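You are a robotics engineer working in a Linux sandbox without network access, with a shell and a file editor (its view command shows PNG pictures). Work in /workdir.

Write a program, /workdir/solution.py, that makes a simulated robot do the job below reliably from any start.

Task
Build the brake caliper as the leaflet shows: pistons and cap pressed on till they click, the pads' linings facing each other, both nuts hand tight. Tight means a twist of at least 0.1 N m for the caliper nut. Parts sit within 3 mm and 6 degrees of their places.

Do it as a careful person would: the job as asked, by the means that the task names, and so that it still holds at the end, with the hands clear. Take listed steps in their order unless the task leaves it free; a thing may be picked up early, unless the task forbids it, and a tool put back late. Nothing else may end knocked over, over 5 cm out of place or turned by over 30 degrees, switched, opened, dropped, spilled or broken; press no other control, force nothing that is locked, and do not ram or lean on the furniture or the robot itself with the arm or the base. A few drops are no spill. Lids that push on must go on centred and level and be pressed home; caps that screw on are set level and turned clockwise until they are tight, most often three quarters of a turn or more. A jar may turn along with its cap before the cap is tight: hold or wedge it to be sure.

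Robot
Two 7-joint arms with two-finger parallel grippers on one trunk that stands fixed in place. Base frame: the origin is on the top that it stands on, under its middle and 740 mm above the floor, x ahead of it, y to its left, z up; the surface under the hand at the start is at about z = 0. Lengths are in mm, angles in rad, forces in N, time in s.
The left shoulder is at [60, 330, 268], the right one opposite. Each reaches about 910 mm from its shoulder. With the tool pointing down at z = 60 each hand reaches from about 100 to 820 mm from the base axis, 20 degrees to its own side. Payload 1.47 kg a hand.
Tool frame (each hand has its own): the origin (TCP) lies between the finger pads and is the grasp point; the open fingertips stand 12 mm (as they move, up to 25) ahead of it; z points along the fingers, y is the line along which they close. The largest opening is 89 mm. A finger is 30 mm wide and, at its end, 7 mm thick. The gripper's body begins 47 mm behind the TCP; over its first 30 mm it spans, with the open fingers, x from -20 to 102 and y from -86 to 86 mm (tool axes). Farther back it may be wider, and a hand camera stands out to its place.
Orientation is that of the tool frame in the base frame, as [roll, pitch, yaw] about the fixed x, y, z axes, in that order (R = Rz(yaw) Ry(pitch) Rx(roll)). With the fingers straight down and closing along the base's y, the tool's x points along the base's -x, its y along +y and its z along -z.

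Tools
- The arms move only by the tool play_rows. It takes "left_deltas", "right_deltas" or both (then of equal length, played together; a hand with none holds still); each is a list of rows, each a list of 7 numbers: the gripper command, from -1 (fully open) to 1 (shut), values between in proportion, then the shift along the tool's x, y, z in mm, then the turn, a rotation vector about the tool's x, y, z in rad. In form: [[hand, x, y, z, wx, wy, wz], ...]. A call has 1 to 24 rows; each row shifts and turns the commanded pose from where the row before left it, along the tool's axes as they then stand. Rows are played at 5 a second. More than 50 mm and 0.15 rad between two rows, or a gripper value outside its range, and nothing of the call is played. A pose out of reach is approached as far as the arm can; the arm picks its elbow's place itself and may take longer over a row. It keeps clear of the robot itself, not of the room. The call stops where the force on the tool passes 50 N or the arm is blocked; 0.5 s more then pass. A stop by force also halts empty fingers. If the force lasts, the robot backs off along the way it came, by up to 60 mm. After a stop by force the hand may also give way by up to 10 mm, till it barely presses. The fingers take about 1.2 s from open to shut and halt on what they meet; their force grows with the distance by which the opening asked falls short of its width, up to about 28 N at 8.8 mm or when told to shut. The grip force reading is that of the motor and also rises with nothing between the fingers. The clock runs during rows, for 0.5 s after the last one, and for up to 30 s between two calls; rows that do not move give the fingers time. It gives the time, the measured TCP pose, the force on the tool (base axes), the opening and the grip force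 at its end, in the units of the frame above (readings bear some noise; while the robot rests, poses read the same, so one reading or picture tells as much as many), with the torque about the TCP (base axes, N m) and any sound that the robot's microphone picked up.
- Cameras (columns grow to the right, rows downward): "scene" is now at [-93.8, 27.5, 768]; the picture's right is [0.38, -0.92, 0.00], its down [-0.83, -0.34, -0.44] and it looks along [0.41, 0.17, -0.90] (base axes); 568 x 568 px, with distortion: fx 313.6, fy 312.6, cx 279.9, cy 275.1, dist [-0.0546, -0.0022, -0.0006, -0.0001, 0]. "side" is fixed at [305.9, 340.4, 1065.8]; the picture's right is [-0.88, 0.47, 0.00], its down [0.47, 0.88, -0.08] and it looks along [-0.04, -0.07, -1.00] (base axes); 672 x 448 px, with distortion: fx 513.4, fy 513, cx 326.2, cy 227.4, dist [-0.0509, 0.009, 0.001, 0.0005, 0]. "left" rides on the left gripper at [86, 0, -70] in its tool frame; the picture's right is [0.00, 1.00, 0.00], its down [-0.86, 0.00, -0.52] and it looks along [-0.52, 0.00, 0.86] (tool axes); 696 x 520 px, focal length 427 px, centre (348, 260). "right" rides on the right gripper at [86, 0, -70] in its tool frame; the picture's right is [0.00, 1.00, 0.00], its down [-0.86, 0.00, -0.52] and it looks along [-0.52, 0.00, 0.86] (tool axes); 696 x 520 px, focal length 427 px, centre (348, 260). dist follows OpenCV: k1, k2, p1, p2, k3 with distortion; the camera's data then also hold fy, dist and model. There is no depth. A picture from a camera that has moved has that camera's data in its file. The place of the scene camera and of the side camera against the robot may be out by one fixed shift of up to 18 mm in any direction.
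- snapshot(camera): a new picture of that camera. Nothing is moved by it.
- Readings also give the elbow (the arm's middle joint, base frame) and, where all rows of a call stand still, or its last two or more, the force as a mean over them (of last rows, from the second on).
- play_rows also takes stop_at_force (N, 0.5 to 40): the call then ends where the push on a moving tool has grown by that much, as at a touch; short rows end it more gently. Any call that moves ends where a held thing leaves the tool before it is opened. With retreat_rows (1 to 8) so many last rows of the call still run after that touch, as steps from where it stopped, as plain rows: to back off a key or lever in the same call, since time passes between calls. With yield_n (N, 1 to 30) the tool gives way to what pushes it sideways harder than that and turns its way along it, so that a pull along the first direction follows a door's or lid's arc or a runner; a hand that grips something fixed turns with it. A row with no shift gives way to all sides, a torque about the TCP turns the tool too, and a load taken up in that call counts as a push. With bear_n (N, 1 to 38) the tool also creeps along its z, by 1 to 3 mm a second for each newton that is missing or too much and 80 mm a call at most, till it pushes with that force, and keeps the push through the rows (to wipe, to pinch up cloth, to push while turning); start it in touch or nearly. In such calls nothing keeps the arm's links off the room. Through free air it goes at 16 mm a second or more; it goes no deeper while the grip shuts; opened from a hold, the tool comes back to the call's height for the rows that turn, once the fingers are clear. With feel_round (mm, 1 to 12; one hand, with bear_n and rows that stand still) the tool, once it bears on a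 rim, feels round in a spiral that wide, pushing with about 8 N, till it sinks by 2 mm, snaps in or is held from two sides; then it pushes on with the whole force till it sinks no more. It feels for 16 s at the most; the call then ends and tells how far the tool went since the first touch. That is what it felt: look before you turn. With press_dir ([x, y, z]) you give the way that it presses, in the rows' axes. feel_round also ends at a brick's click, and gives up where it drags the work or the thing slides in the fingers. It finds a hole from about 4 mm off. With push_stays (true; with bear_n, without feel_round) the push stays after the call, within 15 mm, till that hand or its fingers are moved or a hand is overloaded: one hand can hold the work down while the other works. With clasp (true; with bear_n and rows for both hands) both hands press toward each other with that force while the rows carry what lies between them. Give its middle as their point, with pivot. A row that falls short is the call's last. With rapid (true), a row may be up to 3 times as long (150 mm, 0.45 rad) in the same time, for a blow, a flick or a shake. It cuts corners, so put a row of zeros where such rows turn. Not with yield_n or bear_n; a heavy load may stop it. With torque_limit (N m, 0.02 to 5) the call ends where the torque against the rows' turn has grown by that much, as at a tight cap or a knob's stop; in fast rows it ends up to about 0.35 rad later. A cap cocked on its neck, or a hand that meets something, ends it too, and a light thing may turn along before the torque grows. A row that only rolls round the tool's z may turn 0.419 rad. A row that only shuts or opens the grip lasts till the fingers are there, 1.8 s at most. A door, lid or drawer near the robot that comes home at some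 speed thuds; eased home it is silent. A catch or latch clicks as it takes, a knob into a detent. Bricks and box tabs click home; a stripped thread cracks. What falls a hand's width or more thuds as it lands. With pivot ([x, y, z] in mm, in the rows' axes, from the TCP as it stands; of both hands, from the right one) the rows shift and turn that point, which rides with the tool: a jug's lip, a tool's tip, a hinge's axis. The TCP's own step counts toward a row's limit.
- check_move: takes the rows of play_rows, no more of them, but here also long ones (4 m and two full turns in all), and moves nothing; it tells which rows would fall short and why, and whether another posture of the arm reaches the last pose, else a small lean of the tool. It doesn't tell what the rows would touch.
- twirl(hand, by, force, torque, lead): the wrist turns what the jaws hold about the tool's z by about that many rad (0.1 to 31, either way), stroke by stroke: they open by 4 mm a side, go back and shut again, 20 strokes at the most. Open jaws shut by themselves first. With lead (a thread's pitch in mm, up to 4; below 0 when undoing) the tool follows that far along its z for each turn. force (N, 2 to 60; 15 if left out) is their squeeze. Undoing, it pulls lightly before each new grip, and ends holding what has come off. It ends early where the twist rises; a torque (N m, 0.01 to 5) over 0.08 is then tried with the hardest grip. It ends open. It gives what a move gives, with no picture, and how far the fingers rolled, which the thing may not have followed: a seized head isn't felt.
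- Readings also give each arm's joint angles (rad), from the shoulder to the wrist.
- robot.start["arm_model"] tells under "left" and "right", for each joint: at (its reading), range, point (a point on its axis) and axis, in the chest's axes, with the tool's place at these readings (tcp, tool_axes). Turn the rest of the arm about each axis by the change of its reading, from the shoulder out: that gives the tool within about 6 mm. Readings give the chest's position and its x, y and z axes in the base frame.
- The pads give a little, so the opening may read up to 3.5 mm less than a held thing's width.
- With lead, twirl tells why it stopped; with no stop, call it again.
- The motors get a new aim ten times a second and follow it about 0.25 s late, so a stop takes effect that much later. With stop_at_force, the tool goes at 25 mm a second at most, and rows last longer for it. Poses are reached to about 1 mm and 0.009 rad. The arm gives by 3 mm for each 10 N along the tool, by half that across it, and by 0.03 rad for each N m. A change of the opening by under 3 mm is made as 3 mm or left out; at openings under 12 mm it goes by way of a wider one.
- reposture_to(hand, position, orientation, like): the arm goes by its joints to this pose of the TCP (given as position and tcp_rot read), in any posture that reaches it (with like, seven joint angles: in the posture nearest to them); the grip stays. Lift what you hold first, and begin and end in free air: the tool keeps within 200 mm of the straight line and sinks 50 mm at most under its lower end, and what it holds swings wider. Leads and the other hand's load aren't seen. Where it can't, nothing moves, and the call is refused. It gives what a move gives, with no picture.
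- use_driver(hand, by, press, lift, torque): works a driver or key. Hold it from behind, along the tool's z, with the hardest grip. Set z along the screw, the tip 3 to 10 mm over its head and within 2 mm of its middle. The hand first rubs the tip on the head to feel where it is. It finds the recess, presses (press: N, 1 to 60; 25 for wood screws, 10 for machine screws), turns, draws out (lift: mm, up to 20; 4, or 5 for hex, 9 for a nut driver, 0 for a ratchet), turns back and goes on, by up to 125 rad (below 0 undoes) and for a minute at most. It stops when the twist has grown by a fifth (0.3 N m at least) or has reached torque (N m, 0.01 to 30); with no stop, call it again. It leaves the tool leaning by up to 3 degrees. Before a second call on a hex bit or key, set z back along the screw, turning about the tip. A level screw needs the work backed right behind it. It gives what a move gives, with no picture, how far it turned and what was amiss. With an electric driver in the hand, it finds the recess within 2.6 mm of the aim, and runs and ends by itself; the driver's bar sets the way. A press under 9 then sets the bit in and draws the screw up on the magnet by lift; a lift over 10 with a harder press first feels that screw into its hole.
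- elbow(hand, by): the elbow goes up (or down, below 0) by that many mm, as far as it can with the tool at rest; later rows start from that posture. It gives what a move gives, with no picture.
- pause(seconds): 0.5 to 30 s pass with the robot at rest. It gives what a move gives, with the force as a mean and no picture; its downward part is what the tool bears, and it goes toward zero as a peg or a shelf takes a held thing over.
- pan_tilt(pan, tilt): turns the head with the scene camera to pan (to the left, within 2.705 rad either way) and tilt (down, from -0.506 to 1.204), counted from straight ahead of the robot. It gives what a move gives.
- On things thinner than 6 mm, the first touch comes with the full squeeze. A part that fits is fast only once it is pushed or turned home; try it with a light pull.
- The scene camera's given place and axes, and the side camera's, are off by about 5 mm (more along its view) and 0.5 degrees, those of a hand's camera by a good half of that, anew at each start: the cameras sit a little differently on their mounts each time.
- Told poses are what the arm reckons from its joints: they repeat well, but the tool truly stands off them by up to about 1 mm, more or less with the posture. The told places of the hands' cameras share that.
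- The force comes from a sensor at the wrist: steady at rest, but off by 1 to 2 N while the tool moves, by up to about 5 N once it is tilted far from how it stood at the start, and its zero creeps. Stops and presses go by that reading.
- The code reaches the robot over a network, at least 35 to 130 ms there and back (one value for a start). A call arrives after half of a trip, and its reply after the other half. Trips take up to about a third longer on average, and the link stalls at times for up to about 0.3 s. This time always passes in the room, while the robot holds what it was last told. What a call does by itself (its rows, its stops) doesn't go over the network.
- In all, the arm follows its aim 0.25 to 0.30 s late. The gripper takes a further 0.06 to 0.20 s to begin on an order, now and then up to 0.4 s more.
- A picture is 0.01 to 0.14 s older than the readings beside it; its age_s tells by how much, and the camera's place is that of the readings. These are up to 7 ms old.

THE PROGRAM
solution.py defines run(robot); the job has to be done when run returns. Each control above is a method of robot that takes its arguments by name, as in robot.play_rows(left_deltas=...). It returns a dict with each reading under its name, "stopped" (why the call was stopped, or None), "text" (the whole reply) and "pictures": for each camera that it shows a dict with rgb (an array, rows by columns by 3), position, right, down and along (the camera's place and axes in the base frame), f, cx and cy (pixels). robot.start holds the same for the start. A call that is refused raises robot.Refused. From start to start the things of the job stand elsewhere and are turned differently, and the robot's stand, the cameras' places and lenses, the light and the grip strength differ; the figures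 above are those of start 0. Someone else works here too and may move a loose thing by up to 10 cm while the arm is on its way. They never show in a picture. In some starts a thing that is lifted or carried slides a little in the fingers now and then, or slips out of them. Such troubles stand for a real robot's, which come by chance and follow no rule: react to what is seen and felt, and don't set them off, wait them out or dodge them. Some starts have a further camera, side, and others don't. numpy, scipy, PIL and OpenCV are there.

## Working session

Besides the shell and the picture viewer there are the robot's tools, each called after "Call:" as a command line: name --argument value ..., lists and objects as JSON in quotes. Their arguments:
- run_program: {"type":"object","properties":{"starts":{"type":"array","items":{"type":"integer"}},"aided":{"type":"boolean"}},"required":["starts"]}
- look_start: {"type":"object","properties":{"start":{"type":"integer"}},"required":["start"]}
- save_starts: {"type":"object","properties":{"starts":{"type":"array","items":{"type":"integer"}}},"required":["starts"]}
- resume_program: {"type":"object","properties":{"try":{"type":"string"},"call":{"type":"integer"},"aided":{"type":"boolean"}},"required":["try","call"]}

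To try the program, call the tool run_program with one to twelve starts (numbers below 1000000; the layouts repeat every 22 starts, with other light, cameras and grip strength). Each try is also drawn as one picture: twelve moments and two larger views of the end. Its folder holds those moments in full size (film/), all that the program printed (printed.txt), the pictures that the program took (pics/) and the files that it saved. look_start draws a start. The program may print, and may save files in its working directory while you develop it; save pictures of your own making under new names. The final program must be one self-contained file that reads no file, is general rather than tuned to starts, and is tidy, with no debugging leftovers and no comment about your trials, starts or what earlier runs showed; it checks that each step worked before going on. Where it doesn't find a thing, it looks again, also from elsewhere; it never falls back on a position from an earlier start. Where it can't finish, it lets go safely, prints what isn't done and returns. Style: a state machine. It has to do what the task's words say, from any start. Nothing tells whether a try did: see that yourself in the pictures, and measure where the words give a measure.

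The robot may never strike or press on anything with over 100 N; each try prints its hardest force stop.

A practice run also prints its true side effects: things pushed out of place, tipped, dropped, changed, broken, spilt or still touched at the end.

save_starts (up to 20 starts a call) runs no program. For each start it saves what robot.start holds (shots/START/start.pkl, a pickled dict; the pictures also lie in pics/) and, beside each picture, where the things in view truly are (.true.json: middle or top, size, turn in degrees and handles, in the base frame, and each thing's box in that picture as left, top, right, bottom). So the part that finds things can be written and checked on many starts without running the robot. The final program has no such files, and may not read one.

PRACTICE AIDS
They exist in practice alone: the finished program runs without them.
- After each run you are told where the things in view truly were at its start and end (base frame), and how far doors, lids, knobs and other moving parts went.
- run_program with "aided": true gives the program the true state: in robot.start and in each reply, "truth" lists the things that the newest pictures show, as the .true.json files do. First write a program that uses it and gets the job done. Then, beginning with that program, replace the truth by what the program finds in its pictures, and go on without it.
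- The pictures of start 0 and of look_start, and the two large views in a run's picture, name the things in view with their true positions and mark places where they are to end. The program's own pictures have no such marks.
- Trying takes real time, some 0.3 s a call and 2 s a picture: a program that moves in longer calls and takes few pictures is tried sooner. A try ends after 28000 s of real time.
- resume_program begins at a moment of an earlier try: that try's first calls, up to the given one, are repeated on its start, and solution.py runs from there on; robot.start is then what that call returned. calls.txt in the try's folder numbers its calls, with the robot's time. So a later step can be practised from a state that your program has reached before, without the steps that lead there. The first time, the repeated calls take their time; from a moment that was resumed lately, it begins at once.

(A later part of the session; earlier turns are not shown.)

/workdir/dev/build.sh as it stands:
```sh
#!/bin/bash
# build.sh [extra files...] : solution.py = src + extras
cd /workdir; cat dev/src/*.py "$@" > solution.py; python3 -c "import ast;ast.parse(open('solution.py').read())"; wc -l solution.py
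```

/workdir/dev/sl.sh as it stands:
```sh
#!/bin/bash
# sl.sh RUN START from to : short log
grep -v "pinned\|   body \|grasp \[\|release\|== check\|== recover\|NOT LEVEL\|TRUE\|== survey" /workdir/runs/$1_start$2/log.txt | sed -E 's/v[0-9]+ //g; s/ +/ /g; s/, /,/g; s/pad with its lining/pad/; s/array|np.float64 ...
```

```bash
cd /workdir; for s in 452 453 456; do W=330 dev/sl.sh 054 $s; grep "== survey" runs/054_start$s/log.txt | sed -E 's/, /,/g' | cut -c1-520; echo; done
```

```text
133 == inspect piston cpu5 [175.1 209.6 20.8 ] tilt 0.0 score 0.89
149 == pick piston cpu2 right [-0. 0. 34.8] lean 0.1 gap 30.8 27.7 q6 0.8 
159 DROP piston [320.1 -75.7 55.2]
273 == inspect piston cpu6 [174.1 146.6 20.9] tilt 0.0 score 0.91
292 == pick piston cpu2 right [-0. 0. 34.8] lean 0.1 gap 31.3 27.9 q6 0.8 
308 == insert piston cpu3 q6 0.89
323 == press piston cpu0 True
360 == inspect pin cpu3 [175.3 90.0 31.7 ] tilt 0.0 score 0.76
377 == pick pin cpu4 left [13.5 -0. 54.4] lean 10.0 gap 6.8 27.9 q6 0.9 
387 DROP pin [340.1 300.7 63.7]
487 rummage cpu 19.7 [339.7 295.6 -1.7] 0.2 0.54
517 == inspect pin cpu3 [175.1 49.4 31.4] tilt 0.0 score 0.76
537 == pick pin cpu4 left [-13.5 0. 54.4] lean 9.9 gap 6.8 28.1 q6 1.1 
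554 == insert pin cpu1 q6 1.06
580 == finish cpu2
v0 v1 v2 v3 63 == survey piston cpu67 eaflet[489,-11,131]0.00 cloth[500,-372,55]0.00 r body[192,-88,60]0.93  board[225,135,11]0.79  board[234,-312,9]0.66 ing up[271,190,22]0.89 g down[271,81,22]0.90 r half[289,-364,33]0.80 piston[175,210,20]0.90 piston[176,146,20]0.85 pin[175,50,31]1.04 pin[175,90,31]1.04 cap[213,-369,16]0.94 nut[157,-221,15]0.79 nut[134,-254,7]0.73
v9 v10 v11 v12 201 == survey piston cpu68 eaflet[486,-11,131]0.00 cloth[501,-372,55]0.00 r body[192,-88,60]0.58  board[225,136,11]0.72  board[235,-313,9]0.69 ing up[271,191,22]0.82 g down[271,79,22]0.90 r half[290,-364,33]0.75 piston[175,146,20]0.94 piston[320,-131,11]0.86 pin[175,91,31]1.06 pin[175,51,31]1.00 cap[213,-370,16]0.93 nut[134,-255,7]0.83 nut[157,-222,15]0.77
v26 v27 v28 v29 438 == survey pin cpu81 eaflet[486,-11,131]0.00 cloth[502,-372,55]0.00 r body[192,-88,60]0.58 piston[186,-70,49]0.91  board[225,136,11]0.81  board[234,-313,9]0.71 ing up[271,191,22]0.83 g down[272,79,22]0.90 r half[289,-364,33]0.75 piston[320,-131,11]0.85 pin[176,51,31]0.97 pin[339,297,4]0.58 cap[213,-370,16]0.93 nut[134,-255,7]0.85 nut[157,-222,15]0.78

129 == inspect piston cpu3 [229. 256.8 19.9] tilt 0.0 score 0.93
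145 == pick piston cpu2 right [ 0. -0. 34.8] lean 0.1 gap 31.9 27.6 q6 0.9 
243 == inspect piston cpu4 [264.5 206.0 19.9] tilt 0.0 score 0.88
277 == pick piston cpu2 right [-0. 0. 34.8] lean 0.2 gap 31.6 27.7 q6 0.9 
295 == insert piston cpu3 q6 0.8
311 == press piston cpu1 True
350 == inspect pin cpu2 [230.5 136.5 31.3] tilt 0.0 score 0.75
369 == pick pin cpu4 left [13.5 -0. 54.4] lean 9.8 gap 6.7 27.8 q6 0.9 
379 DROP pin [380. 340.4 63.2]
481 rummage cpu 19.5 [353.4 241.8 16.4] 1.0 0.49
510 == inspect pin cpu3 [229.8 96.4 31.2 ] tilt 0.0 score 0.76
531 == pick pin cpu4 left [13.5 -0. 54.4] lean 9.9 gap 6.7 27.6 q6 0.9 
549 == insert pin cpu1 q6 0.99
572 == finish cpu1
v0 v1 v2 v3 64 == survey piston cpu67 eaflet[558,42,131]0.00 cloth[560,-317,55]0.00 r body[213,-37,60]0.92  board[279,181,11]0.84  board[271,-279,9]0.85 ing up[326,237,22]0.90 g down[326,127,22]0.92 r half[286,-331,31]0.86 piston[229,256,20]0.94 piston[265,206,20]0.92 pin[229,136,31]1.03 pin[229,96,31]0.98 cap[204,-271,16]0.97 nut[259,-285,15]0.89 nut[252,-213,15]0.86
v9 v10 v11 v12 195 == survey piston cpu67 eaflet[558,46,131]0.00 cloth[559,-318,55]0.00 r body[213,-36,60]0.58  board[278,181,11]0.74  board[271,-279,9]0.87 ing up[325,237,22]0.87 g down[325,127,22]0.93 r half[286,-331,32]0.88 piston[264,206,20]0.97 piston[329,-71,11]0.79 pin[228,137,31]1.04 pin[228,97,31]1.00 cap[204,-271,16]0.95 nut[259,-286,15]0.91 nut[251,-213,15]0.86
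v26 v27 v28 v29 433 == survey pin cpu82 eaflet[558,69,131]0.00 cloth[559,-319,55]0.00 r body[212,-36,60]0.58 piston[206,-18,49]0.88  board[278,182,11]0.82  board[270,-279,9]0.88 ing up[325,237,22]0.86 g down[325,127,22]0.93 r half[285,-331,32]0.88 piston[329,-71,11]0.78 pin[228,97,31]1.07 pin[378,339,3]0.59 cap[204,-271,16]0.95 nut[259,-285,15]0.91 nut[252,-213,15]0.87

105 == inspect piston cpu2 [175.0 446.9 20.4] tilt 0.0 score 0.91
138 == pick piston cpu19 left [ 7.7 0. 37.5] lean 10.0 gap 31.6 28.2 q6 1.4 
153 DROP piston [ 280.5 -215.9 54.3]
268 rummage cpu 15.8 [ 125.0 -340.9 8.5] -0.8 0.43
295 == inspect piston cpu4 [175.3 509.8 20.0] tilt 0.0 score 0.94
320 == pick piston cpu9 left [-11. -0. 34.8] lean 0.1 gap 31.6 27.6 q6 1.1 
337 == insert piston cpu3 q6 1.43
371 == press piston cpu1 True
405 == inspect pin cpu2 [175. 389.9 31.2 ] tilt 0.0 score 0.81
432 == pick pin cpu10 left [24. 0. 52.7] lean 20.0 gap 6.8 27.4 q6 1.7 
447 DROP pin [ 234.7 -165.8 63.6]
552 rummage cpu 15.0 [268.8 -50.1 18.9] 0.2 0.29
577 == inspect pin cpu4 [ 240.4 -161.7 3.5] tilt 89.7 score 0.68
577 ENDWISE True
596 == pick pin cpu3 left [ 6.9 -22.5 22.5] lean 10.0 gap 44.8 27.5 q6 0.5 ('LAYOVER',([ 292.42,-181.19,3.3]),(90.0))
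611 == set_down pin cpu0
620 == inspect pin cpu4 [ 299.9 -159.6 3.7] tilt 90.1 score 0.71
639 == pick pin cpu1 left [11.9 -0. 47.8 ] lean 44.9 gap 6.8 27.6 q6 1.1 
672 == insert pin cpu13 q6 1.85
695 == finish cpu0
v0 v1 v2 v3 58 == survey piston cpu68 eaflet[465,349,131]0.00 cloth[503,-71,55]0.00 r body[232,203,60]0.92  board[226,436,11]0.84  board[223,-15,9]0.75 ing up[272,490,22]0.88 g down[272,380,22]0.87 r half[225,47,31]0.90 piston[176,447,20]0.94 piston[175,510,20]0.94 pin[176,351,31]1.01 pin[176,391,31]0.96 cap[200,-63,15]0.92 nut[142,-95,15]0.75 nut[331,6,8]0.67
v9 v10 v11 v12 209 == survey piston cpu68 eaflet[465,349,131]0.00 cloth[502,-72,55]0.00 r body[232,203,60]0.58  board[225,436,11]0.77  board[224,-15,9]0.77 ing up[272,490,22]0.88 g down[272,380,23]0.96 r half[225,47,32]0.88 piston[175,509,20]0.93 piston[276,-281,11]0.61 pin[176,390,31]1.09 pin[176,350,31]0.97 cap[200,-63,15]0.91 nut[143,-96,19]0.73 nut[332,5,10]0.63
v28 v29 v30 v31 501 == survey pin cpu94 eaflet[465,349,131]0.00 cloth[502,-72,55]0.00 r body[232,203,60]0.58 piston[215,212,49]0.94  board[225,436,11]0.85  board[224,-14,9]0.77 ing up[272,490,22]0.88 g down[272,380,22]0.96 r half[225,47,32]0.88 piston[277,-279,16]0.93 pin[176,350,31]0.88 pin[241,-163,3]0.64 cap[200,-63,15]0.91 nut[142,-95,15]0.71 nut[329,6,10]0.62
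```

```bash
cd /workdir; dev/build.sh; awk 'length>130' solution.py; python3 -m pyflakes solution.py 2>&1 | head; grep -n "log(\|open(\|pickle\|truth" solution.py | grep -v "np.log"; cp solution.py dev/solution_055.py; rm -rf dev/src_055; cp -r dev/src dev/src_055
```

```text
2189 solution.py
python3.13: No module named pyflakes
```

Call:
run_program --starts '[464,465,466,467,468,469,470,471,472,473,474,475]'

```text
start 464: the program ran to its end; ended at 2690 s after 1243 calls; force stops 0; side effects: none; picture: runs/055_start464/film.png
truly, at the start (base frame, mm): caliper body middle [219.0, 175.0, 60.0], turned 3.0 degrees; pad pin middle [175.0, 390.0, 32.0], turned -90.0 degrees; brake pad middle [271.0, 490.0, 23.0], turned -90.0 degrees; pad pin middle [175.0, 350.0, 32.0], turned -90.0 degrees; brake pad middle [271.0, 380.0, 23.0], turned 90.0 degrees; outer caliper half middle [144.0, -98.0, 27.0], turned 138.0 degrees; brake piston middle [215.0, 481.0, 20.0], turned 3.0 degrees; caliper nut middle [325.0, -2.0, 6.0], turned -113.0 degrees; brake piston middle [211.0, 386.0, 20.0], turned -103.0 degrees; caliper nut middle [213.0, 60.0, 15.0], turned -139.0 degrees; bleed nipple cap middle [188.0, -9.0, 16.0], turned 85.0 degrees; orange t-shirt middle [467.0, -48.0, 44.0], its own corners (two of the hem, then the upper outer ends) [[373.0, -56.0, 4.0], [477.0, -29.0, 2.0], [386.0, -177.0, 12.0], [398.0, 12.0, 1.0]], the middle of its top edge [577.0, -80.0, 5.0], 12% lying open; caliper parts board middle [225.0, -15.0, 9.0], turned -90.0 degrees; brake caliper leaflet middle [472.0, 314.0, 133.0], turned -100.0 degrees
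truly, at the end (base frame, mm): caliper body middle [219.0, 175.0, 60.0], turned 3.0 degrees; pad pin middle [244.0, 197.0, 61.0], turned -141.0 degrees; brake pad middle [218.0, 177.0, 65.0], turned 3.0 degrees; pad pin middle [192.0, 194.0, 61.0], turned 123.0 degrees; brake pad middle [219.0, 177.0, 74.0], turned -178.0 degrees; outer caliper half middle [220.0, 175.0, 102.0], turned -178.0 degrees; brake piston middle [201.0, 168.0, 49.0], turned -42.0 degrees; caliper nut middle [162.0, 172.0, 112.0], turned -103.0 degrees; brake piston middle [238.0, 170.0, 49.0], turned -99.0 degrees; caliper nut middle [276.0, 178.0, 112.0], turned -142.0 degrees; bleed nipple cap middle [220.0, 175.0, 119.0], turned 90.0 degrees; orange t-shirt middle [467.0, -48.0, 44.0], its own corners (two of the hem, then the upper outer ends) [[373.0, -56.0, 3.0], [477.0, -29.0, 2.0], [387.0, -177.0, 12.0], [397.0, 12.0, 1.0]], the middle of its top edge [577.0, -80.0, 5.0], 12% lying open
Setback: the piston slipped out of the fingers
Setback: the piston is not in its seat
Setback: no way to take the piston
Setback: the fingers missed the piston
Setback: the piston is not where it was
Setback: the piston is not where it was
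Setback: the piston slipped out of the fingers
Setback: the nut is not where it was
The caliper is built.

start 465: the program ran to its end; ended at 1165 s after 534 calls; force stops 0; side effects: none; picture: runs/055_start465/film.png
truly, at the start (base frame, mm): caliper body middle [193.0, 3.0, 60.0], turned -110.0 degrees; brake pad middle [271.0, 290.0, 23.0], turned -90.0 degrees; brake pad middle [271.0, 180.0, 23.0], turned 90.0 degrees; outer caliper half middle [268.0, -350.0, 25.0], turned -49.0 degrees; brake piston middle [175.0, 310.0, 20.0], turned -90.0 degrees; caliper nut middle [275.0, -245.0, 15.0], turned -55.0 degrees; brake piston middle [175.0, 247.0, 20.0], turned -90.0 degrees; caliper nut middle [210.0, -222.0, 15.0], turned 60.0 degrees; bleed nipple cap middle [144.0, -263.0, 16.0], turned -13.0 degrees; brake caliper leaflet middle [493.0, 97.0, 133.0], turned -91.0 degrees; orange t-shirt middle [467.0, -248.0, 44.0], its own corners (two of the hem, then the upper outer ends) [[373.0, -256.0, 4.0], [477.0, -229.0, 2.0], [386.0, -377.0, 12.0], [398.0, -188.0, 1.0]], the middle of its top edge [577.0, -280.0, 5.0], 12% lying open; brake pad board middle [225.0, 235.0, 12.0], turned -90.0 degrees
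truly, at the end (base frame, mm): caliper body middle [193.0, 3.0, 60.0], turned -109.0 degrees; pad pin middle [204.0, -28.0, 61.0], turned -44.0 degrees; brake pad middle [195.0, 2.0, 65.0], turned -110.0 degrees; pad pin middle [221.0, 21.0, 61.0], turned -111.0 degrees; brake pad middle [195.0, 3.0, 74.0], turned 70.0 degrees; outer caliper half middle [194.0, 3.0, 102.0], turned -110.0 degrees; brake piston middle [181.0, -12.0, 49.0], turned 165.0 degrees; caliper nut middle [212.0, 57.0, 112.0], turned -76.0 degrees; brake piston middle [194.0, 22.0, 49.0], turned 57.0 degrees; caliper nut middle [174.0, -51.0, 112.0], turned 28.0 degrees; bleed nipple cap middle [194.0, 2.0, 119.0], turned -106.0 degrees; orange t-shirt middle [467.0, -248.0, 44.0], its own corners (two of the hem, then the upper outer ends) [[373.0, -256.0, 4.0], [477.0, -229.0, 2.0], [386.0, -377.0, 12.0], [398.0, -188.0, 1.0]], the middle of its top edge [577.0, -280.0, 5.0], 12% lying open; caliper parts board middle [224.0, -235.0, 9.0], turned -94.0 degrees
The caliper is built.

start 466: the program ran to its end; ended at 1214 s after 573 calls; force stops 0; side effects: none; picture: runs/055_start466/film.png
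truly, at the start (base frame, mm): caliper body middle [166.0, -104.0, 60.0], turned 55.0 degrees; pad pin middle [175.0, 90.0, 32.0], turned -90.0 degrees; brake pad middle [271.0, 190.0, 23.0], turned -90.0 degrees; pad pin middle [175.0, 50.0, 32.0], turned -90.0 degrees; brake pad middle [271.0, 80.0, 23.0], turned 90.0 degrees; outer caliper half middle [261.0, -404.0, 28.0], turned -90.0 degrees; brake piston middle [175.0, 210.0, 20.0], turned -90.0 degrees; caliper nut middle [309.0, -237.0, 10.0], turned 37.0 degrees; brake piston middle [175.0, 147.0, 20.0], turned -90.0 degrees; caliper nut middle [182.0, -431.0, 8.0], turned 177.0 degrees; bleed nipple cap middle [323.0, -352.0, 7.0], turned -42.0 degrees; brake caliper leaflet middle [497.0, -18.0, 133.0], turned -80.0 degrees; brake pad board middle [225.0, 135.0, 12.0], turned -90.0 degrees; orange t-shirt middle [467.0, -348.0, 44.0], its own corners (two of the hem, then the upper outer ends) [[373.0, -356.0, 4.0], [477.0, -329.0, 2.0], [386.0, -477.0, 12.0], [398.0, -288.0, 1.0]], the middle of its top edge [577.0, -380.0, 5.0], 12% lying open; caliper parts board middle [215.0, -320.0, 9.0], turned -87.0 degrees
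truly, at the end (base frame, mm): caliper body middle [166.0, -104.0, 60.0], turned 55.0 degrees; pad pin middle [134.0, -113.0, 61.0], turned -19.0 degrees; brake pad middle [165.0, -103.0, 65.0], turned 54.0 degrees; pad pin middle [165.0, -71.0, 61.0], turned -32.0 degrees; brake pad middle [164.0, -102.0, 74.0], turned -126.0 degrees; outer caliper half middle [166.0, -103.0, 102.0], turned 55.0 degrees; brake piston middle [182.0, -92.0, 49.0], turned -141.0 degrees; caliper nut middle [200.0, -57.0, 112.0], turned 152.0 degrees; brake piston middle [161.0, -122.0, 49.0], turned -88.0 degrees; caliper nut middle [133.0, -150.0, 112.0], turned -77.0 degrees; bleed nipple cap middle [167.0, -103.0, 119.0], turned -8.0 degrees; orange t-shirt middle [467.0, -348.0, 44.0], its own corners (two of the hem, then the upper outer ends) [[373.0, -356.0, 4.0], [477.0, -329.0, 2.0], [386.0, -477.0, 12.0], [398.0, -288.0, 1.0]], the middle of its top edge [577.0, -380.0, 5.0], 12% lying open; caliper parts board middle [215.0, -320.0, 9.0], turned -87.0 degrees
The caliper is built.

start 467: the program ran to its end; ended at 1286 s after 609 calls; force stops 0; side effects: none; picture: runs/055_start467/film.png
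truly, at the start (base frame, mm): caliper body middle [192.0, 202.0, 60.0], turned -77.0 degrees; pad pin middle [175.0, 390.0, 32.0], turned -90.0 degrees; brake pad middle [271.0, 490.0, 23.0], turned -90.0 degrees; pad pin middle [175.0, 350.0, 32.0], turned -90.0 degrees; brake pad middle [271.0, 380.0, 23.0], turned 90.0 degrees; outer caliper half middle [266.0, 26.0, 35.0], turned -179.0 degrees; brake piston middle [175.0, 510.0, 20.0], turned -90.0 degrees; caliper nut middle [156.0, -16.0, 15.0], turned 63.0 degrees; brake piston middle [208.0, 462.0, 20.0], turned -167.0 degrees; caliper nut middle [126.0, -91.0, 6.0], turned -92.0 degrees; bleed nipple cap middle [217.0, -55.0, 16.0], turned -31.0 degrees; orange t-shirt middle [467.0, -48.0, 44.0], its own corners (two of the hem, then the upper outer ends) [[373.0, -56.0, 4.0], [477.0, -29.0, 2.0], [386.0, -177.0, 12.0], [398.0, 12.0, 1.0]], the middle of its top edge [577.0, -80.0, 5.0], 12% lying open; brake caliper leaflet middle [465.0, 373.0, 133.0], turned -99.0 degrees; caliper parts board middle [225.0, -15.0, 9.0], turned -90.0 degrees
truly, at the end (base frame, mm): caliper body middle [192.0, 202.0, 60.0], turned -77.0 degrees; pad pin middle [206.0, 232.0, 61.0], turned -118.0 degrees; brake pad middle [195.0, 202.0, 65.0], turned -76.0 degrees; pad pin middle [218.0, 181.0, 61.0], turned 147.0 degrees; brake pad middle [194.0, 203.0, 74.0], turned 103.0 degrees; outer caliper half middle [192.0, 201.0, 102.0], turned 103.0 degrees; brake piston middle [190.0, 182.0, 49.0], turned 137.0 degrees; caliper nut middle [205.0, 146.0, 112.0], turned 27.0 degrees; brake piston middle [181.0, 218.0, 49.0], turned -157.0 degrees; caliper nut middle [178.0, 257.0, 112.0], turned -148.0 degrees; bleed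 nipple cap middle [192.0, 201.0, 119.0], turned -39.0 degrees; orange t-shirt middle [467.0, -48.0, 44.0], its own corners (two of the hem, then the upper outer ends) [[373.0, -56.0, 4.0], [477.0, -29.0, 2.0], [386.0, -177.0, 12.0], [398.0, 12.0, 1.0]], the middle of its top edge [577.0, -80.0, 5.0], 12% lying open
The caliper is built.

start 468: the program ran to its end; ended at 1274 s after 567 calls; force stops 0; side effects: none; picture: runs/055_start468/film.png
truly, at the start (base frame, mm): caliper body middle [244.0, 223.0, 60.0], turned -5.0 degrees; pad pin middle [175.0, 390.0, 32.0], turned -90.0 degrees; brake pad middle [271.0, 490.0, 23.0], turned -90.0 degrees; pad pin middle [175.0, 350.0, 32.0], turned -90.0 degrees; brake pad middle [271.0, 380.0, 23.0], turned 90.0 degrees; outer caliper half middle [187.0, -80.0, 31.0], turned 57.0 degrees; brake piston middle [175.0, 510.0, 20.0], turned -90.0 degrees; caliper nut middle [137.0, 2.0, 15.0], turned -54.0 degrees; brake piston middle [175.0, 447.0, 20.0], turned -90.0 degrees; caliper nut middle [147.0, -42.0, 15.0], turned -117.0 degrees; bleed nipple cap middle [191.0, 27.0, 16.0], turned -150.0 degrees; orange t-shirt middle [467.0, -48.0, 44.0], its own corners (two of the hem, then the upper outer ends) [[373.0, -56.0, 4.0], [477.0, -29.0, 2.0], [386.0, -177.0, 12.0], [398.0, 12.0, 1.0]], the middle of its top edge [577.0, -80.0, 5.0], 12% lying open; caliper parts board middle [224.0, -28.0, 9.0], turned -89.0 degrees; brake caliper leaflet middle [488.0, 348.0, 133.0], turned -91.0 degrees
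truly, at the end (base frame, mm): caliper body middle [244.0, 223.0, 60.0], turned -5.0 degrees; pad pin middle [272.0, 241.0, 61.0], turned -144.0 degrees; brake pad middle [244.0, 225.0, 65.0], turned -5.0 degrees; pad pin middle [220.0, 245.0, 61.0], turned 10.0 degrees; brake pad middle [244.0, 225.0, 74.0], turned 175.0 degrees; outer caliper half middle [243.0, 223.0, 102.0], turned -6.0 degrees; brake piston middle [262.0, 215.0, 49.0], turned -139.0 degrees; caliper nut middle [187.0, 228.0, 112.0], turned -107.0 degrees; brake piston middle [225.0, 219.0, 49.0], turned -113.0 degrees; caliper nut middle [300.0, 217.0, 112.0], turned -107.0 degrees; bleed nipple cap middle [243.0, 223.0, 119.0], turned -141.0 degrees; orange t-shirt middle [467.0, -48.0, 44.0], its own corners (two of the hem, then the upper outer ends) [[373.0, -56.0, 4.0], [477.0, -29.0, 2.0], [386.0, -177.0, 12.0], [398.0, 12.0, 1.0]], the middle of its top edge [577.0, -80.0, 5.0], 12% lying open
Setback: the nut is not where it was
The caliper is built.

start 469: the program ran to its end; ended at 1365 s after 643 calls; force stops 0; side effects: none; picture: runs/055_start469/film.png
truly, at the start (base frame, mm): caliper body middle [209.0, 5.0, 60.0], turned -98.0 degrees; pad pin middle [174.0, 192.0, 32.0], turned -94.0 degrees; brake pad middle [276.0, 285.0, 23.0], turned -94.0 degrees; pad pin middle [171.0, 152.0, 32.0], turned -94.0 degrees; brake pad middle [269.0, 175.0, 23.0], turned 86.0 degrees; outer caliper half middle [277.0, -308.0, 27.0], turned -2.0 degrees; brake piston middle [182.0, 311.0, 20.0], turned -94.0 degrees; caliper nut middle [125.0, -156.0, 6.0], turned 110.0 degrees; brake piston middle [178.0, 248.0, 20.0], turned -94.0 degrees; caliper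 nut middle [153.0, -304.0, 15.0], turned 163.0 degrees; bleed nipple cap middle [212.0, -155.0, 16.0], turned -56.0 degrees; brake caliper leaflet middle [492.0, 153.0, 133.0], turned -98.0 degrees; orange t-shirt middle [467.0, -248.0, 44.0], its own corners (two of the hem, then the upper outer ends) [[373.0, -256.0, 4.0], [477.0, -229.0, 2.0], [386.0, -377.0, 12.0], [398.0, -188.0, 1.0]], the middle of its top edge [577.0, -280.0, 5.0], 12% lying open; brake pad board middle [227.0, 233.0, 12.0], turned -94.0 degrees
truly, at the end (base frame, mm): caliper body middle [209.0, 5.0, 60.0], turned -98.0 degrees; pad pin middle [234.0, 27.0, 61.0], turned -128.0 degrees; brake pad middle [212.0, 5.0, 65.0], turned -98.0 degrees; pad pin middle [226.0, -24.0, 61.0], turned -12.0 degrees; brake pad middle [211.0, 4.0, 74.0], turned 82.0 degrees; outer caliper half middle [210.0, 4.0, 102.0], turned -99.0 degrees; brake piston middle [201.0, -13.0, 49.0], turned -170.0 degrees; caliper nut middle [201.0, -52.0, 112.0], turned 70.0 degrees; brake piston middle [206.0, 24.0, 49.0], turned 156.0 degrees; caliper nut middle [218.0, 61.0, 112.0], turned 101.0 degrees; bleed nipple cap middle [210.0, 4.0, 119.0], turned -46.0 degrees; orange t-shirt middle [467.0, -248.0, 44.0], its own corners (two of the hem, then the upper outer ends) [[373.0, -256.0, 4.0], [477.0, -229.0, 2.0], [386.0, -377.0, 12.0], [398.0, -188.0, 1.0]], the middle of its top edge [577.0, -280.0, 5.0], 12% lying open; caliper parts board middle [225.0, -215.0, 9.0], turned -90.0 degrees
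Setback: the piston is not where it was
The caliper is built.

start 470: the program ran to its end; ended at 1287 s after 586 calls; force stops 0; side effects: none; picture: runs/055_start470/film.png
truly, at the start (base frame, mm): caliper body middle [260.0, 29.0, 60.0], turned -4.0 degrees; brake pad middle [271.0, 290.0, 23.0], turned -90.0 degrees; pad pin middle [175.0, 150.0, 32.0], turned -90.0 degrees; brake pad middle [271.0, 180.0, 23.0], turned 90.0 degrees; outer caliper half middle [215.0, -250.0, 31.0], turned 97.0 degrees; brake piston middle [175.0, 310.0, 20.0], turned -90.0 degrees; caliper nut middle [192.0, -131.0, 15.0], turned -172.0 degrees; brake piston middle [175.0, 247.0, 20.0], turned -90.0 degrees; caliper nut middle [138.0, -220.0, 10.0], turned 178.0 degrees; bleed nipple cap middle [130.0, -185.0, 7.0], turned 177.0 degrees; brake caliper leaflet middle [484.0, 144.0, 133.0], turned -90.0 degrees; orange t-shirt middle [467.0, -248.0, 44.0], its own corners (two of the hem, then the upper outer ends) [[373.0, -256.0, 4.0], [477.0, -229.0, 2.0], [386.0, -377.0, 12.0], [398.0, -188.0, 1.0]], the middle of its top edge [577.0, -280.0, 5.0], 12% lying open
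truly, at the end (base frame, mm): caliper body middle [260.0, 28.0, 60.0], turned -4.0 degrees; brake pad middle [260.0, 31.0, 65.0], turned -4.0 degrees; pad pin middle [287.0, 47.0, 61.0], turned -128.0 degrees; brake pad middle [261.0, 31.0, 74.0], turned 176.0 degrees; outer caliper half middle [261.0, 29.0, 102.0], turned 176.0 degrees; brake piston middle [278.0, 21.0, 49.0], turned -92.0 degrees; caliper nut middle [317.0, 25.0, 112.0], turned -179.0 degrees; brake piston middle [241.0, 23.0, 49.0], turned 161.0 degrees; caliper nut middle [203.0, 32.0, 112.0], turned 106.0 degrees; bleed nipple cap middle [261.0, 29.0, 119.0], turned 127.0 degrees; orange t-shirt middle [467.0, -248.0, 44.0], its own corners (two of the hem, then the upper outer ends) [[373.0, -256.0, 4.0], [477.0, -229.0, 2.0], [386.0, -377.0, 12.0], [398.0, -188.0, 1.0]], the middle of its top edge [577.0, -280.0, 5.0], 12% lying open; caliper parts board middle [235.0, -218.0, 9.0], turned -89.0 degrees
The caliper is built.

start 471: the program ran to its end; ended at 1232 s after 565 calls; force stops 0; side effects: none; picture: runs/055_start471/film.png
truly, at the start (base frame, mm): caliper body middle [212.0, 12.0, 60.0], turned 175.0 degrees; pad pin middle [225.0, 240.0, 32.0], turned -90.0 degrees; brake pad middle [321.0, 340.0, 23.0], turned -90.0 degrees; pad pin middle [225.0, 200.0, 32.0], turned -90.0 degrees; brake pad middle [321.0, 230.0, 23.0], turned 90.0 degrees; outer caliper half middle [304.0, -275.0, 25.0], turned 145.0 degrees; caliper nut middle [243.0, -274.0, 8.0], turned 83.0 degrees; brake piston middle [258.0, 278.0, 20.0], turned 90.0 degrees; caliper nut middle [206.0, -153.0, 15.0], turned 133.0 degrees; bleed nipple cap middle [177.0, -251.0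, 7.0], turned 49.0 degrees; brake caliper leaflet middle [535.0, 135.0, 133.0], turned -88.0 degrees; orange t-shirt middle [517.0, -197.0, 44.0], its own corners (two of the hem, then the upper outer ends) [[423.0, -206.0, 4.0], [527.0, -178.0, 2.0], [436.0, -326.0, 12.0], [448.0, -138.0, 1.0]], the middle of its top edge [627.0, -230.0, 5.0], 12% lying open; brake pad board middle [275.0, 285.0, 12.0], turned -90.0 degrees; caliper parts board middle [285.0, -165.0, 9.0], turned -89.0 degrees
truly, at the end (base frame, mm): caliper body middle [213.0, 13.0, 60.0], turned 175.0 degrees; pad pin middle [236.0, -10.0, 61.0], turned -55.0 degrees; brake pad middle [213.0, 10.0, 65.0], turned 175.0 degrees; pad pin middle [185.0, -5.0, 61.0], turned -133.0 degrees; brake pad middle [213.0, 10.0, 74.0], turned -5.0 degrees; outer caliper half middle [213.0, 12.0, 102.0], turned 174.0 degrees; caliper nut middle [269.0, 7.0, 112.0], turned -17.0 degrees; brake piston middle [231.0, 17.0, 49.0], turned -119.0 degrees; caliper nut middle [156.0, 18.0, 112.0], turned 87.0 degrees; bleed nipple cap middle [213.0, 12.0, 119.0], turned 7.0 degrees; orange t-shirt middle [517.0, -197.0, 44.0], its own corners (two of the hem, then the upper outer ends) [[423.0, -206.0, 4.0], [527.0, -178.0, 2.0], [436.0, -326.0, 12.0], [448.0, -138.0, 1.0]], the middle of its top edge [627.0, -230.0, 5.0], 12% lying open; caliper parts board middle [285.0, -165.0, 9.0], turned -89.0 degrees
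The caliper is built.

start 472: the program ran to its end; ended at 1511 s after 660 calls; force stops 0; side effects: none; picture: runs/055_start472/film.png
truly, at the start (base frame, mm): caliper body middle [146.0, 178.0, 60.0], turned 3.0 degrees; brake pad middle [271.0, 490.0, 23.0], turned -90.0 degrees; brake pad middle [271.0, 380.0, 23.0], turned 90.0 degrees; outer caliper half middle [284.0, 27.0, 36.0], turned 55.0 degrees; brake piston middle [175.0, 510.0, 20.0], turned -90.0 degrees; caliper nut middle [194.0, -104.0, 15.0], turned -40.0 degrees; brake piston middle [175.0, 447.0, 20.0], turned -90.0 degrees; caliper nut middle [136.0, -102.0, 8.0], turned -85.0 degrees; bleed nipple cap middle [150.0, -12.0, 16.0], turned -142.0 degrees; orange t-shirt middle [467.0, -47.0, 44.0], its own corners (two of the hem, then the upper outer ends) [[373.0, -56.0, 4.0], [477.0, -28.0, 2.0], [386.0, -176.0, 12.0], [398.0, 12.0, 1.0]], the middle of its top edge [577.0, -80.0, 5.0], 12% lying open; caliper parts board middle [229.0, -6.0, 9.0], turned -82.0 degrees; brake caliper leaflet middle [468.0, 316.0, 133.0], turned -90.0 degrees
truly, at the end (base frame, mm): caliper body middle [146.0, 178.0, 60.0], turned 3.0 degrees; brake pad middle [145.0, 180.0, 65.0], turned 3.0 degrees; brake pad middle [147.0, 181.0, 74.0], turned -177.0 degrees; outer caliper half middle [146.0, 179.0, 102.0], turned 3.0 degrees; brake piston middle [165.0, 173.0, 49.0], turned -176.0 degrees; caliper nut middle [203.0, 181.0, 112.0], turned -9.0 degrees; brake piston middle [128.0, 171.0, 49.0], turned -141.0 degrees; caliper nut middle [89.0, 175.0, 112.0], turned 173.0 degrees; bleed nipple cap middle [147.0, 179.0, 119.0], turned -119.0 degrees; orange t-shirt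 middle [467.0, -47.0, 44.0], its own corners (two of the hem, then the upper outer ends) [[373.0, -56.0, 4.0], [477.0, -28.0, 2.0], [386.0, -176.0, 12.0], [398.0, 12.0, 1.0]], the middle of its top edge [577.0, -80.0, 5.0], 12% lying open
The caliper is built.

start 473: the program ran to its end; ended at 1220 s after 579 calls; force stops 0; side effects: none; picture: runs/055_start473/film.png
truly, at the start (base frame, mm): caliper body middle [240.0, 203.0, 60.0], turned -73.0 degrees; pad pin middle [175.0, 390.0, 32.0], turned -90.0 degrees; brake pad middle [271.0, 490.0, 23.0], turned -90.0 degrees; pad pin middle [175.0, 350.0, 32.0], turned -90.0 degrees; brake pad middle [271.0, 380.0, 23.0], turned 90.0 degrees; outer caliper half middle [227.0, 39.0, 34.0], turned -16.0 degrees; brake piston middle [175.0, 510.0, 20.0], turned -90.0 degrees; caliper nut middle [144.0, -119.0, 10.0], turned 141.0 degrees; brake piston middle [175.0, 447.0, 20.0], turned -90.0 degrees; caliper nut middle [125.0, -61.0, 6.0], turned -99.0 degrees; bleed nipple cap middle [235.0, -58.0, 16.0], turned -135.0 degrees; orange t-shirt middle [467.0, -48.0, 44.0], its own corners (two of the hem, then the upper outer ends) [[373.0, -56.0, 4.0], [477.0, -29.0, 2.0], [386.0, -177.0, 12.0], [398.0, 12.0, 1.0]], the middle of its top edge [577.0, -80.0, 5.0], 12% lying open; brake caliper leaflet middle [460.0, 278.0, 133.0], turned -84.0 degrees; caliper parts board middle [225.0, -15.0, 9.0], turned -90.0 degrees
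truly, at the end (base frame, mm): caliper body middle [240.0, 203.0, 60.0], turned -73.0 degrees; pad pin middle [267.0, 184.0, 61.0], turned 139.0 degrees; brake pad middle [241.0, 204.0, 65.0], turned -73.0 degrees; pad pin middle [252.0, 234.0, 61.0], turned -80.0 degrees; brake pad middle [242.0, 203.0, 74.0], turned 107.0 degrees; outer caliper half middle [239.0, 203.0, 102.0], turned -73.0 degrees; brake piston middle [228.0, 219.0, 49.0], turned -55.0 degrees; caliper nut middle [223.0, 257.0, 112.0], turned 80.0 degrees; brake piston middle [239.0, 184.0, 49.0], turned 134.0 degrees; caliper nut middle [257.0, 149.0, 112.0], turned -174.0 degrees; bleed nipple cap middle [239.0, 203.0, 119.0], turned -91.0 degrees; orange t-shirt middle [467.0, -48.0, 44.0], its own corners (two of the hem, then the upper outer ends) [[373.0, -56.0, 4.0], [477.0, -29.0, 2.0], [386.0, -177.0, 12.0], [398.0, 12.0, 1.0]], the middle of its top edge [577.0, -80.0, 5.0], 12% lying open
The caliper is built.

start 474: the program ran to its end; ended at 1310 s after 612 calls; force stops 0; side effects: none; picture: runs/055_start474/film.png
truly, at the start (base frame, mm): caliper body middle [191.0, -88.0, 60.0], turned -89.0 degrees; pad pin middle [175.0, 90.0, 32.0], turned -90.0 degrees; brake pad middle [271.0, 190.0, 23.0], turned -90.0 degrees; pad pin middle [175.0, 50.0, 32.0], turned -90.0 degrees; brake pad middle [271.0, 80.0, 23.0], turned 90.0 degrees; outer caliper half middle [289.0, -364.0, 34.0], turned 83.0 degrees; brake piston middle [175.0, 210.0, 20.0], turned -90.0 degrees; caliper nut middle [156.0, -221.0, 15.0], turned -51.0 degrees; brake piston middle [175.0, 147.0, 20.0], turned -90.0 degrees; caliper nut middle [133.0, -254.0, 8.0], turned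 0.0 degrees; bleed nipple cap middle [212.0, -369.0, 16.0], turned 87.0 degrees; brake caliper leaflet middle [486.0, -12.0, 133.0], turned -87.0 degrees; brake pad board middle [225.0, 135.0, 12.0], turned -90.0 degrees; orange t-shirt middle [467.0, -348.0, 44.0], its own corners (two of the hem, then the upper outer ends) [[373.0, -356.0, 4.0], [477.0, -329.0, 2.0], [386.0, -477.0, 12.0], [398.0, -288.0, 1.0]], the middle of its top edge [577.0, -380.0, 5.0], 12% lying open; caliper parts board middle [233.0, -312.0, 9.0], turned -95.0 degrees
truly, at the end (base frame, mm): caliper body middle [191.0, -87.0, 60.0], turned -89.0 degrees; pad pin middle [211.0, -61.0, 61.0], turned -136.0 degrees; brake pad middle [193.0, -87.0, 65.0], turned -89.0 degrees; pad pin middle [212.0, -113.0, 61.0], turned -57.0 degrees; brake pad middle [193.0, -88.0, 74.0], turned 91.0 degrees; outer caliper half middle [191.0, -88.0, 102.0], turned 91.0 degrees; brake piston middle [185.0, -69.0, 49.0], turned 68.0 degrees; caliper nut middle [192.0, -144.0, 112.0], turned -115.0 degrees; brake piston middle [186.0, -106.0, 49.0], turned -56.0 degrees; caliper nut middle [190.0, -31.0, 112.0], turned 111.0 degrees; bleed nipple cap middle [191.0, -88.0, 119.0], turned 29.0 degrees; orange t-shirt middle [467.0, -348.0, 44.0], its own corners (two of the hem, then the upper outer ends) [[373.0, -356.0, 4.0], [477.0, -329.0, 2.0], [386.0, -477.0, 12.0], [398.0, -288.0, 1.0]], the middle of its top edge [577.0, -380.0, 5.0], 12% lying open; caliper parts board middle [233.0, -312.0, 9.0], turned -95.0 degrees
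The caliper is built.

start 475: the program ran to its end; ended at 1136 s after 544 calls; force stops 0; side effects: none; picture: runs/055_start475/film.png
truly, at the start (base frame, mm): caliper body middle [213.0, -36.0, 60.0], turned -87.0 degrees; pad pin middle [230.0, 136.0, 32.0], turned -90.0 degrees; brake pad middle [326.0, 237.0, 23.0], turned -90.0 degrees; pad pin middle [230.0, 96.0, 32.0], turned -90.0 degrees; brake pad middle [326.0, 127.0, 23.0], turned 90.0 degrees; outer caliper half middle [286.0, -331.0, 33.0], turned 178.0 degrees; brake piston middle [229.0, 256.0, 20.0], turned -90.0 degrees; caliper nut middle [252.0, -213.0, 15.0], turned 127.0 degrees; brake piston middle [264.0, 206.0, 20.0], turned 78.0 degrees; caliper nut middle [259.0, -285.0, 15.0], turned 115.0 degrees; bleed nipple cap middle [204.0, -270.0, 16.0], turned -122.0 degrees; brake caliper leaflet middle [556.0, 43.0, 133.0], turned -92.0 degrees; brake pad board middle [279.0, 181.0, 12.0], turned -90.0 degrees; orange t-shirt middle [517.0, -298.0, 44.0], its own corners (two of the hem, then the upper outer ends) [[423.0, -306.0, 4.0], [527.0, -279.0, 2.0], [436.0, -427.0, 12.0], [448.0, -238.0, 1.0]], the middle of its top edge [627.0, -330.0, 5.0], 12% lying open; caliper parts board middle [271.0, -278.0, 9.0], turned -87.0 degrees
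truly, at the end (base frame, mm): caliper body middle [213.0, -36.0, 60.0], turned -87.0 degrees; pad pin middle [234.0, -61.0, 61.0], turned -144.0 degrees; brake pad middle [215.0, -36.0, 65.0], turned -87.0 degrees; pad pin middle [232.0, -9.0, 61.0], turned -58.0 degrees; brake pad middle [215.0, -36.0, 74.0], turned 92.0 degrees; outer caliper half middle [212.0, -36.0, 102.0], turned -88.0 degrees; brake piston middle [207.0, -55.0, 49.0], turned -147.0 degrees; caliper nut middle [210.0, 21.0, 112.0], turned 156.0 degrees; brake piston middle [206.0, -18.0, 49.0], turned 168.0 degrees; caliper nut middle [215.0, -93.0, 112.0], turned 81.0 degrees; bleed nipple cap middle [212.0, -36.0, 119.0], turned -114.0 degrees; orange t-shirt middle [517.0, -298.0, 44.0], its own corners (two of the hem, then the upper outer ends) [[423.0, -306.0, 4.0], [527.0, -279.0, 2.0], [436.0, -427.0, 12.0], [448.0, -238.0, 1.0]], the middle of its top edge [627.0, -330.0, 5.0], 12% lying open; caliper parts board middle [271.0, -278.0, 9.0], turned -87.0 degrees
The caliper is built.
```

```bash
cd /workdir; cmp solution.py dev/solution_055.py && cmp solution.py runs/055_start464/solution.py && echo same; ls runs/055_start464; ls runs/055_start464/film; for s in 464 470 471 472; do echo $s; ls runs/055_start$s/pics | grep png | sort -n | tr '\n' ' ' | sed 's/.png//g'; echo; done
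```

```text
same
calls.txt
film
film.png
pics
printed.txt
solution.py
00_0s.png
01_49s.png
02_159s.png
03_239s.png
04_408s.png
05_643s.png
06_984s.png
07_1194s.png
08_1448s.png
09_1780s.png
10_2269s.png
11_2690s.png
464
000_left 000_right 000_scene 000_side 008_scene 013_right 020_right 030_left 038_left 043_left 047_left 053_left 056_left 061_left 074_left 077_left 085_left 094_left 108_left 111_left 117_left 120_left 125_left 141_scene 145_right 150_right 160_left 164_left 169_left 173_left 177_left 182_left 197_right 208_right 211_right 220_right 250_left 254_left 259_left 263_left 267_left 271_left 283_scene 288_right 292_right 301_left 307_left 315_left 318_left 321_left 324_left 328_left 331_left 342_scene 346_right 350_right 358_left 364_left 369_left 372_left 375_left 378_left 382_left 385_left 401_right 414_scene 419_right 423_right 432_left 436_left 442_left 445_left 448_left 451_left 455_left 459_left 470_scene 474_right 478_right 486_left 490_left 497_left 500_left 504_left 507_left 512_left 516_left 530_scene 534_right 538_right 546_left 551_left 556_left 560_left 563_left 566_left 569_left 572_left 589_right 603_scene 608_right 612_right 620_left 624_left 630_left 634_left 637_left 640_left 655_right 659_right 663_right 674_right 694_left 697_left 702_left 713_left 723_left 727_left 743_right 754_right 774_left 777_left 781_left 796_left 799_left 808_left 819_left 823_left 828_left 831_left 837_left 849_left 852_left 870_right 874_right 886_left 892_left 897_left 907_left 910_left 929_right 933_right 945_left 948_left 952_left 964_left 967_left 976_left 979_left 984_left 987_left 991_left 1002_left 1005_left 1013_left 1016_left 1021_left 1025_left 1029_left 1041_left 1044_left 1053_left 1056_left 1060_left 1063_left 1067_left 1078_left 1081_left 1089_left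 1103_left 1106_left 1110_left 1113_left 1130_right 1138_scene 1143_right 1147_right 1155_left 1159_left 1163_left 1167_left 1172_left 1176_left 1194_right 1206_right 1209_right 1219_right 1243_left 1247_left 1251_left 1255_left 1260_left 1271_left 1274_left 1283_left 1293_left 1296_left 
470
000_left 000_right 000_scene 000_side 011_scene 016_right 023_right 033_left 041_left 047_left 052_left 059_left 065_left 074_left 087_left 090_left 100_left 116_left 120_left 139_right 143_right 148_right 160_right 163_right 190_right 199_right 211_right 215_right 218_right 223_right 228_right 240_right 243_right 253_right 258_right 262_right 268_right 273_right 285_right 288_right 298_right 304_right 308_right 313_right 317_right 329_right 332_right 341_right 344_right 349_right 352_right 356_right 367_right 371_right 379_right 382_right 401_left 405_left 411_left 422_left 425_left 435_left 438_left 442_left 445_left 449_left 461_left 464_left 473_left 488_left 491_left 505_right 509_right 523_right 536_right 540_right 548_right 562_right 565_right 582_left 587_left 591_left 602_left 605_left 614_left 628_left 631_left 
471
000_left 000_right 000_scene 000_side 014_scene 019_right 026_right 036_left 044_left 050_left 055_left 062_left 069_left 087_right 099_right 102_right 112_right 127_right 131_right 137_right 141_right 146_right 158_right 161_right 171_right 185_right 189_right 192_right 195_right 200_right 212_right 215_right 225_right 229_right 235_right 239_right 245_right 256_right 260_right 269_right 274_right 286_left 290_left 294_left 306_left 309_left 318_left 321_left 327_left 330_left 334_left 346_left 349_left 357_left 360_left 375_right 378_right 382_right 394_right 397_right 407_right 410_right 426_left 429_left 433_left 444_left 448_left 456_left 472_left 475_left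 481_left 485_left 489_left 501_left 512_left 515_left 519_left 531_left 534_left 542_left 557_left 560_left 565_left 569_left 575_left 586_left 589_left 597_left 608_left 611_left 
472
000_left 000_right 000_scene 000_side 008_scene 013_right 020_right 030_left 038_left 043_left 047_left 055_left 059_left 064_left 077_left 081_left 105_right 120_right 124_right 138_left 144_left 151_left 164_left 168_left 175_left 195_right 212_right 216_right 229_left 233_left 240_left 249_left 253_left 262_left 265_left 271_left 275_left 281_left 290_left 293_left 303_left 306_left 312_left 315_left 320_left 339_left 342_left 365_right 369_right 383_left 386_left 401_right 412_right 415_right 427_right 431_right 447_left 450_left 468_right 479_right 482_right 491_right 496_right 501_right 504_right 509_right 520_right 524_right 533_right 548_right 551_right 568_left 572_left 577_left 588_left 598_left 601_left 617_right 628_right 631_right 644_right 660_right 664_right 667_right 670_right 674_right 685_right 688_right 697_right 708_right 712_right 
```

View /workdir/runs/055_start464/film.png

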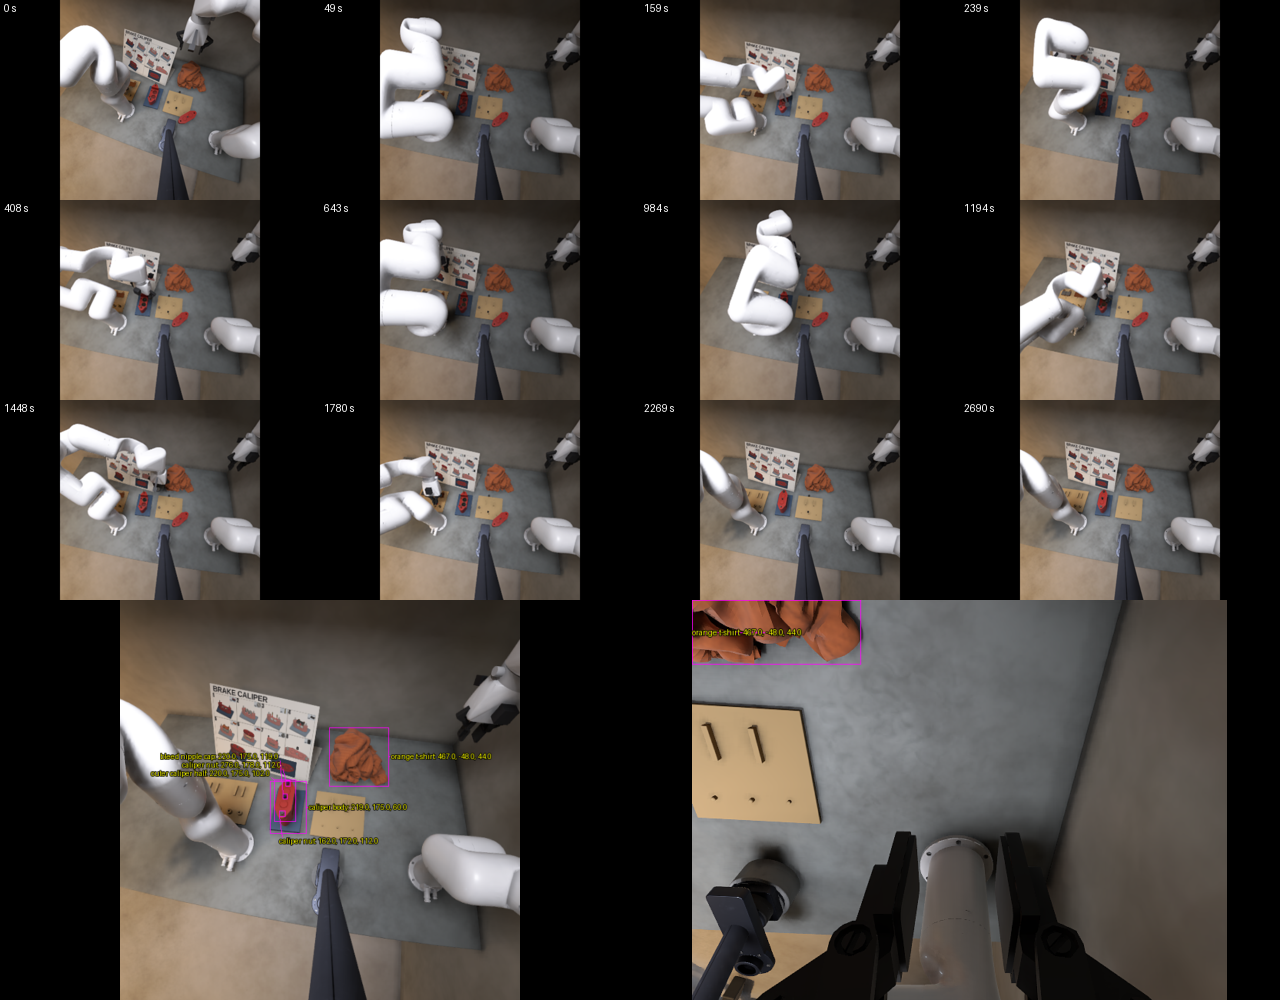

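```bash
cd /workdir; python3 - <<'E'
from PIL import Image, ImageDraw
import glob
def mont(rows,out,w=400):
    h=int(w*520/696); m=Image.new('RGB',(w*max(len(r[1]) for r in rows),h*len(rows)))
    for j,(s,ns) in enumerate(rows):
        for i,n in enumerate(ns):
            f=[g for g in glob.glob(f'runs/055_start{s}/pics/{n:03d}_*.png')][0]
            im=Image.open(f).convert('RGB').resize((w,h)); ImageDraw.Draw(im).text((4,4),f'{s}:{n}',fill='yellow'); m.paste(im,(i*w,j*h))
    m.save(out)
mont([(470,(304,344,438,631)),(471,(274,321,378,611)),(472,(306,369,431,712))],'v/fin_a.png')
mont([(464,(108,120,197,208)),(464,(220,250,271,321)),(464,(401,589,663,674))],'v/fin_b.png')
E
```

```text
(no output)
```

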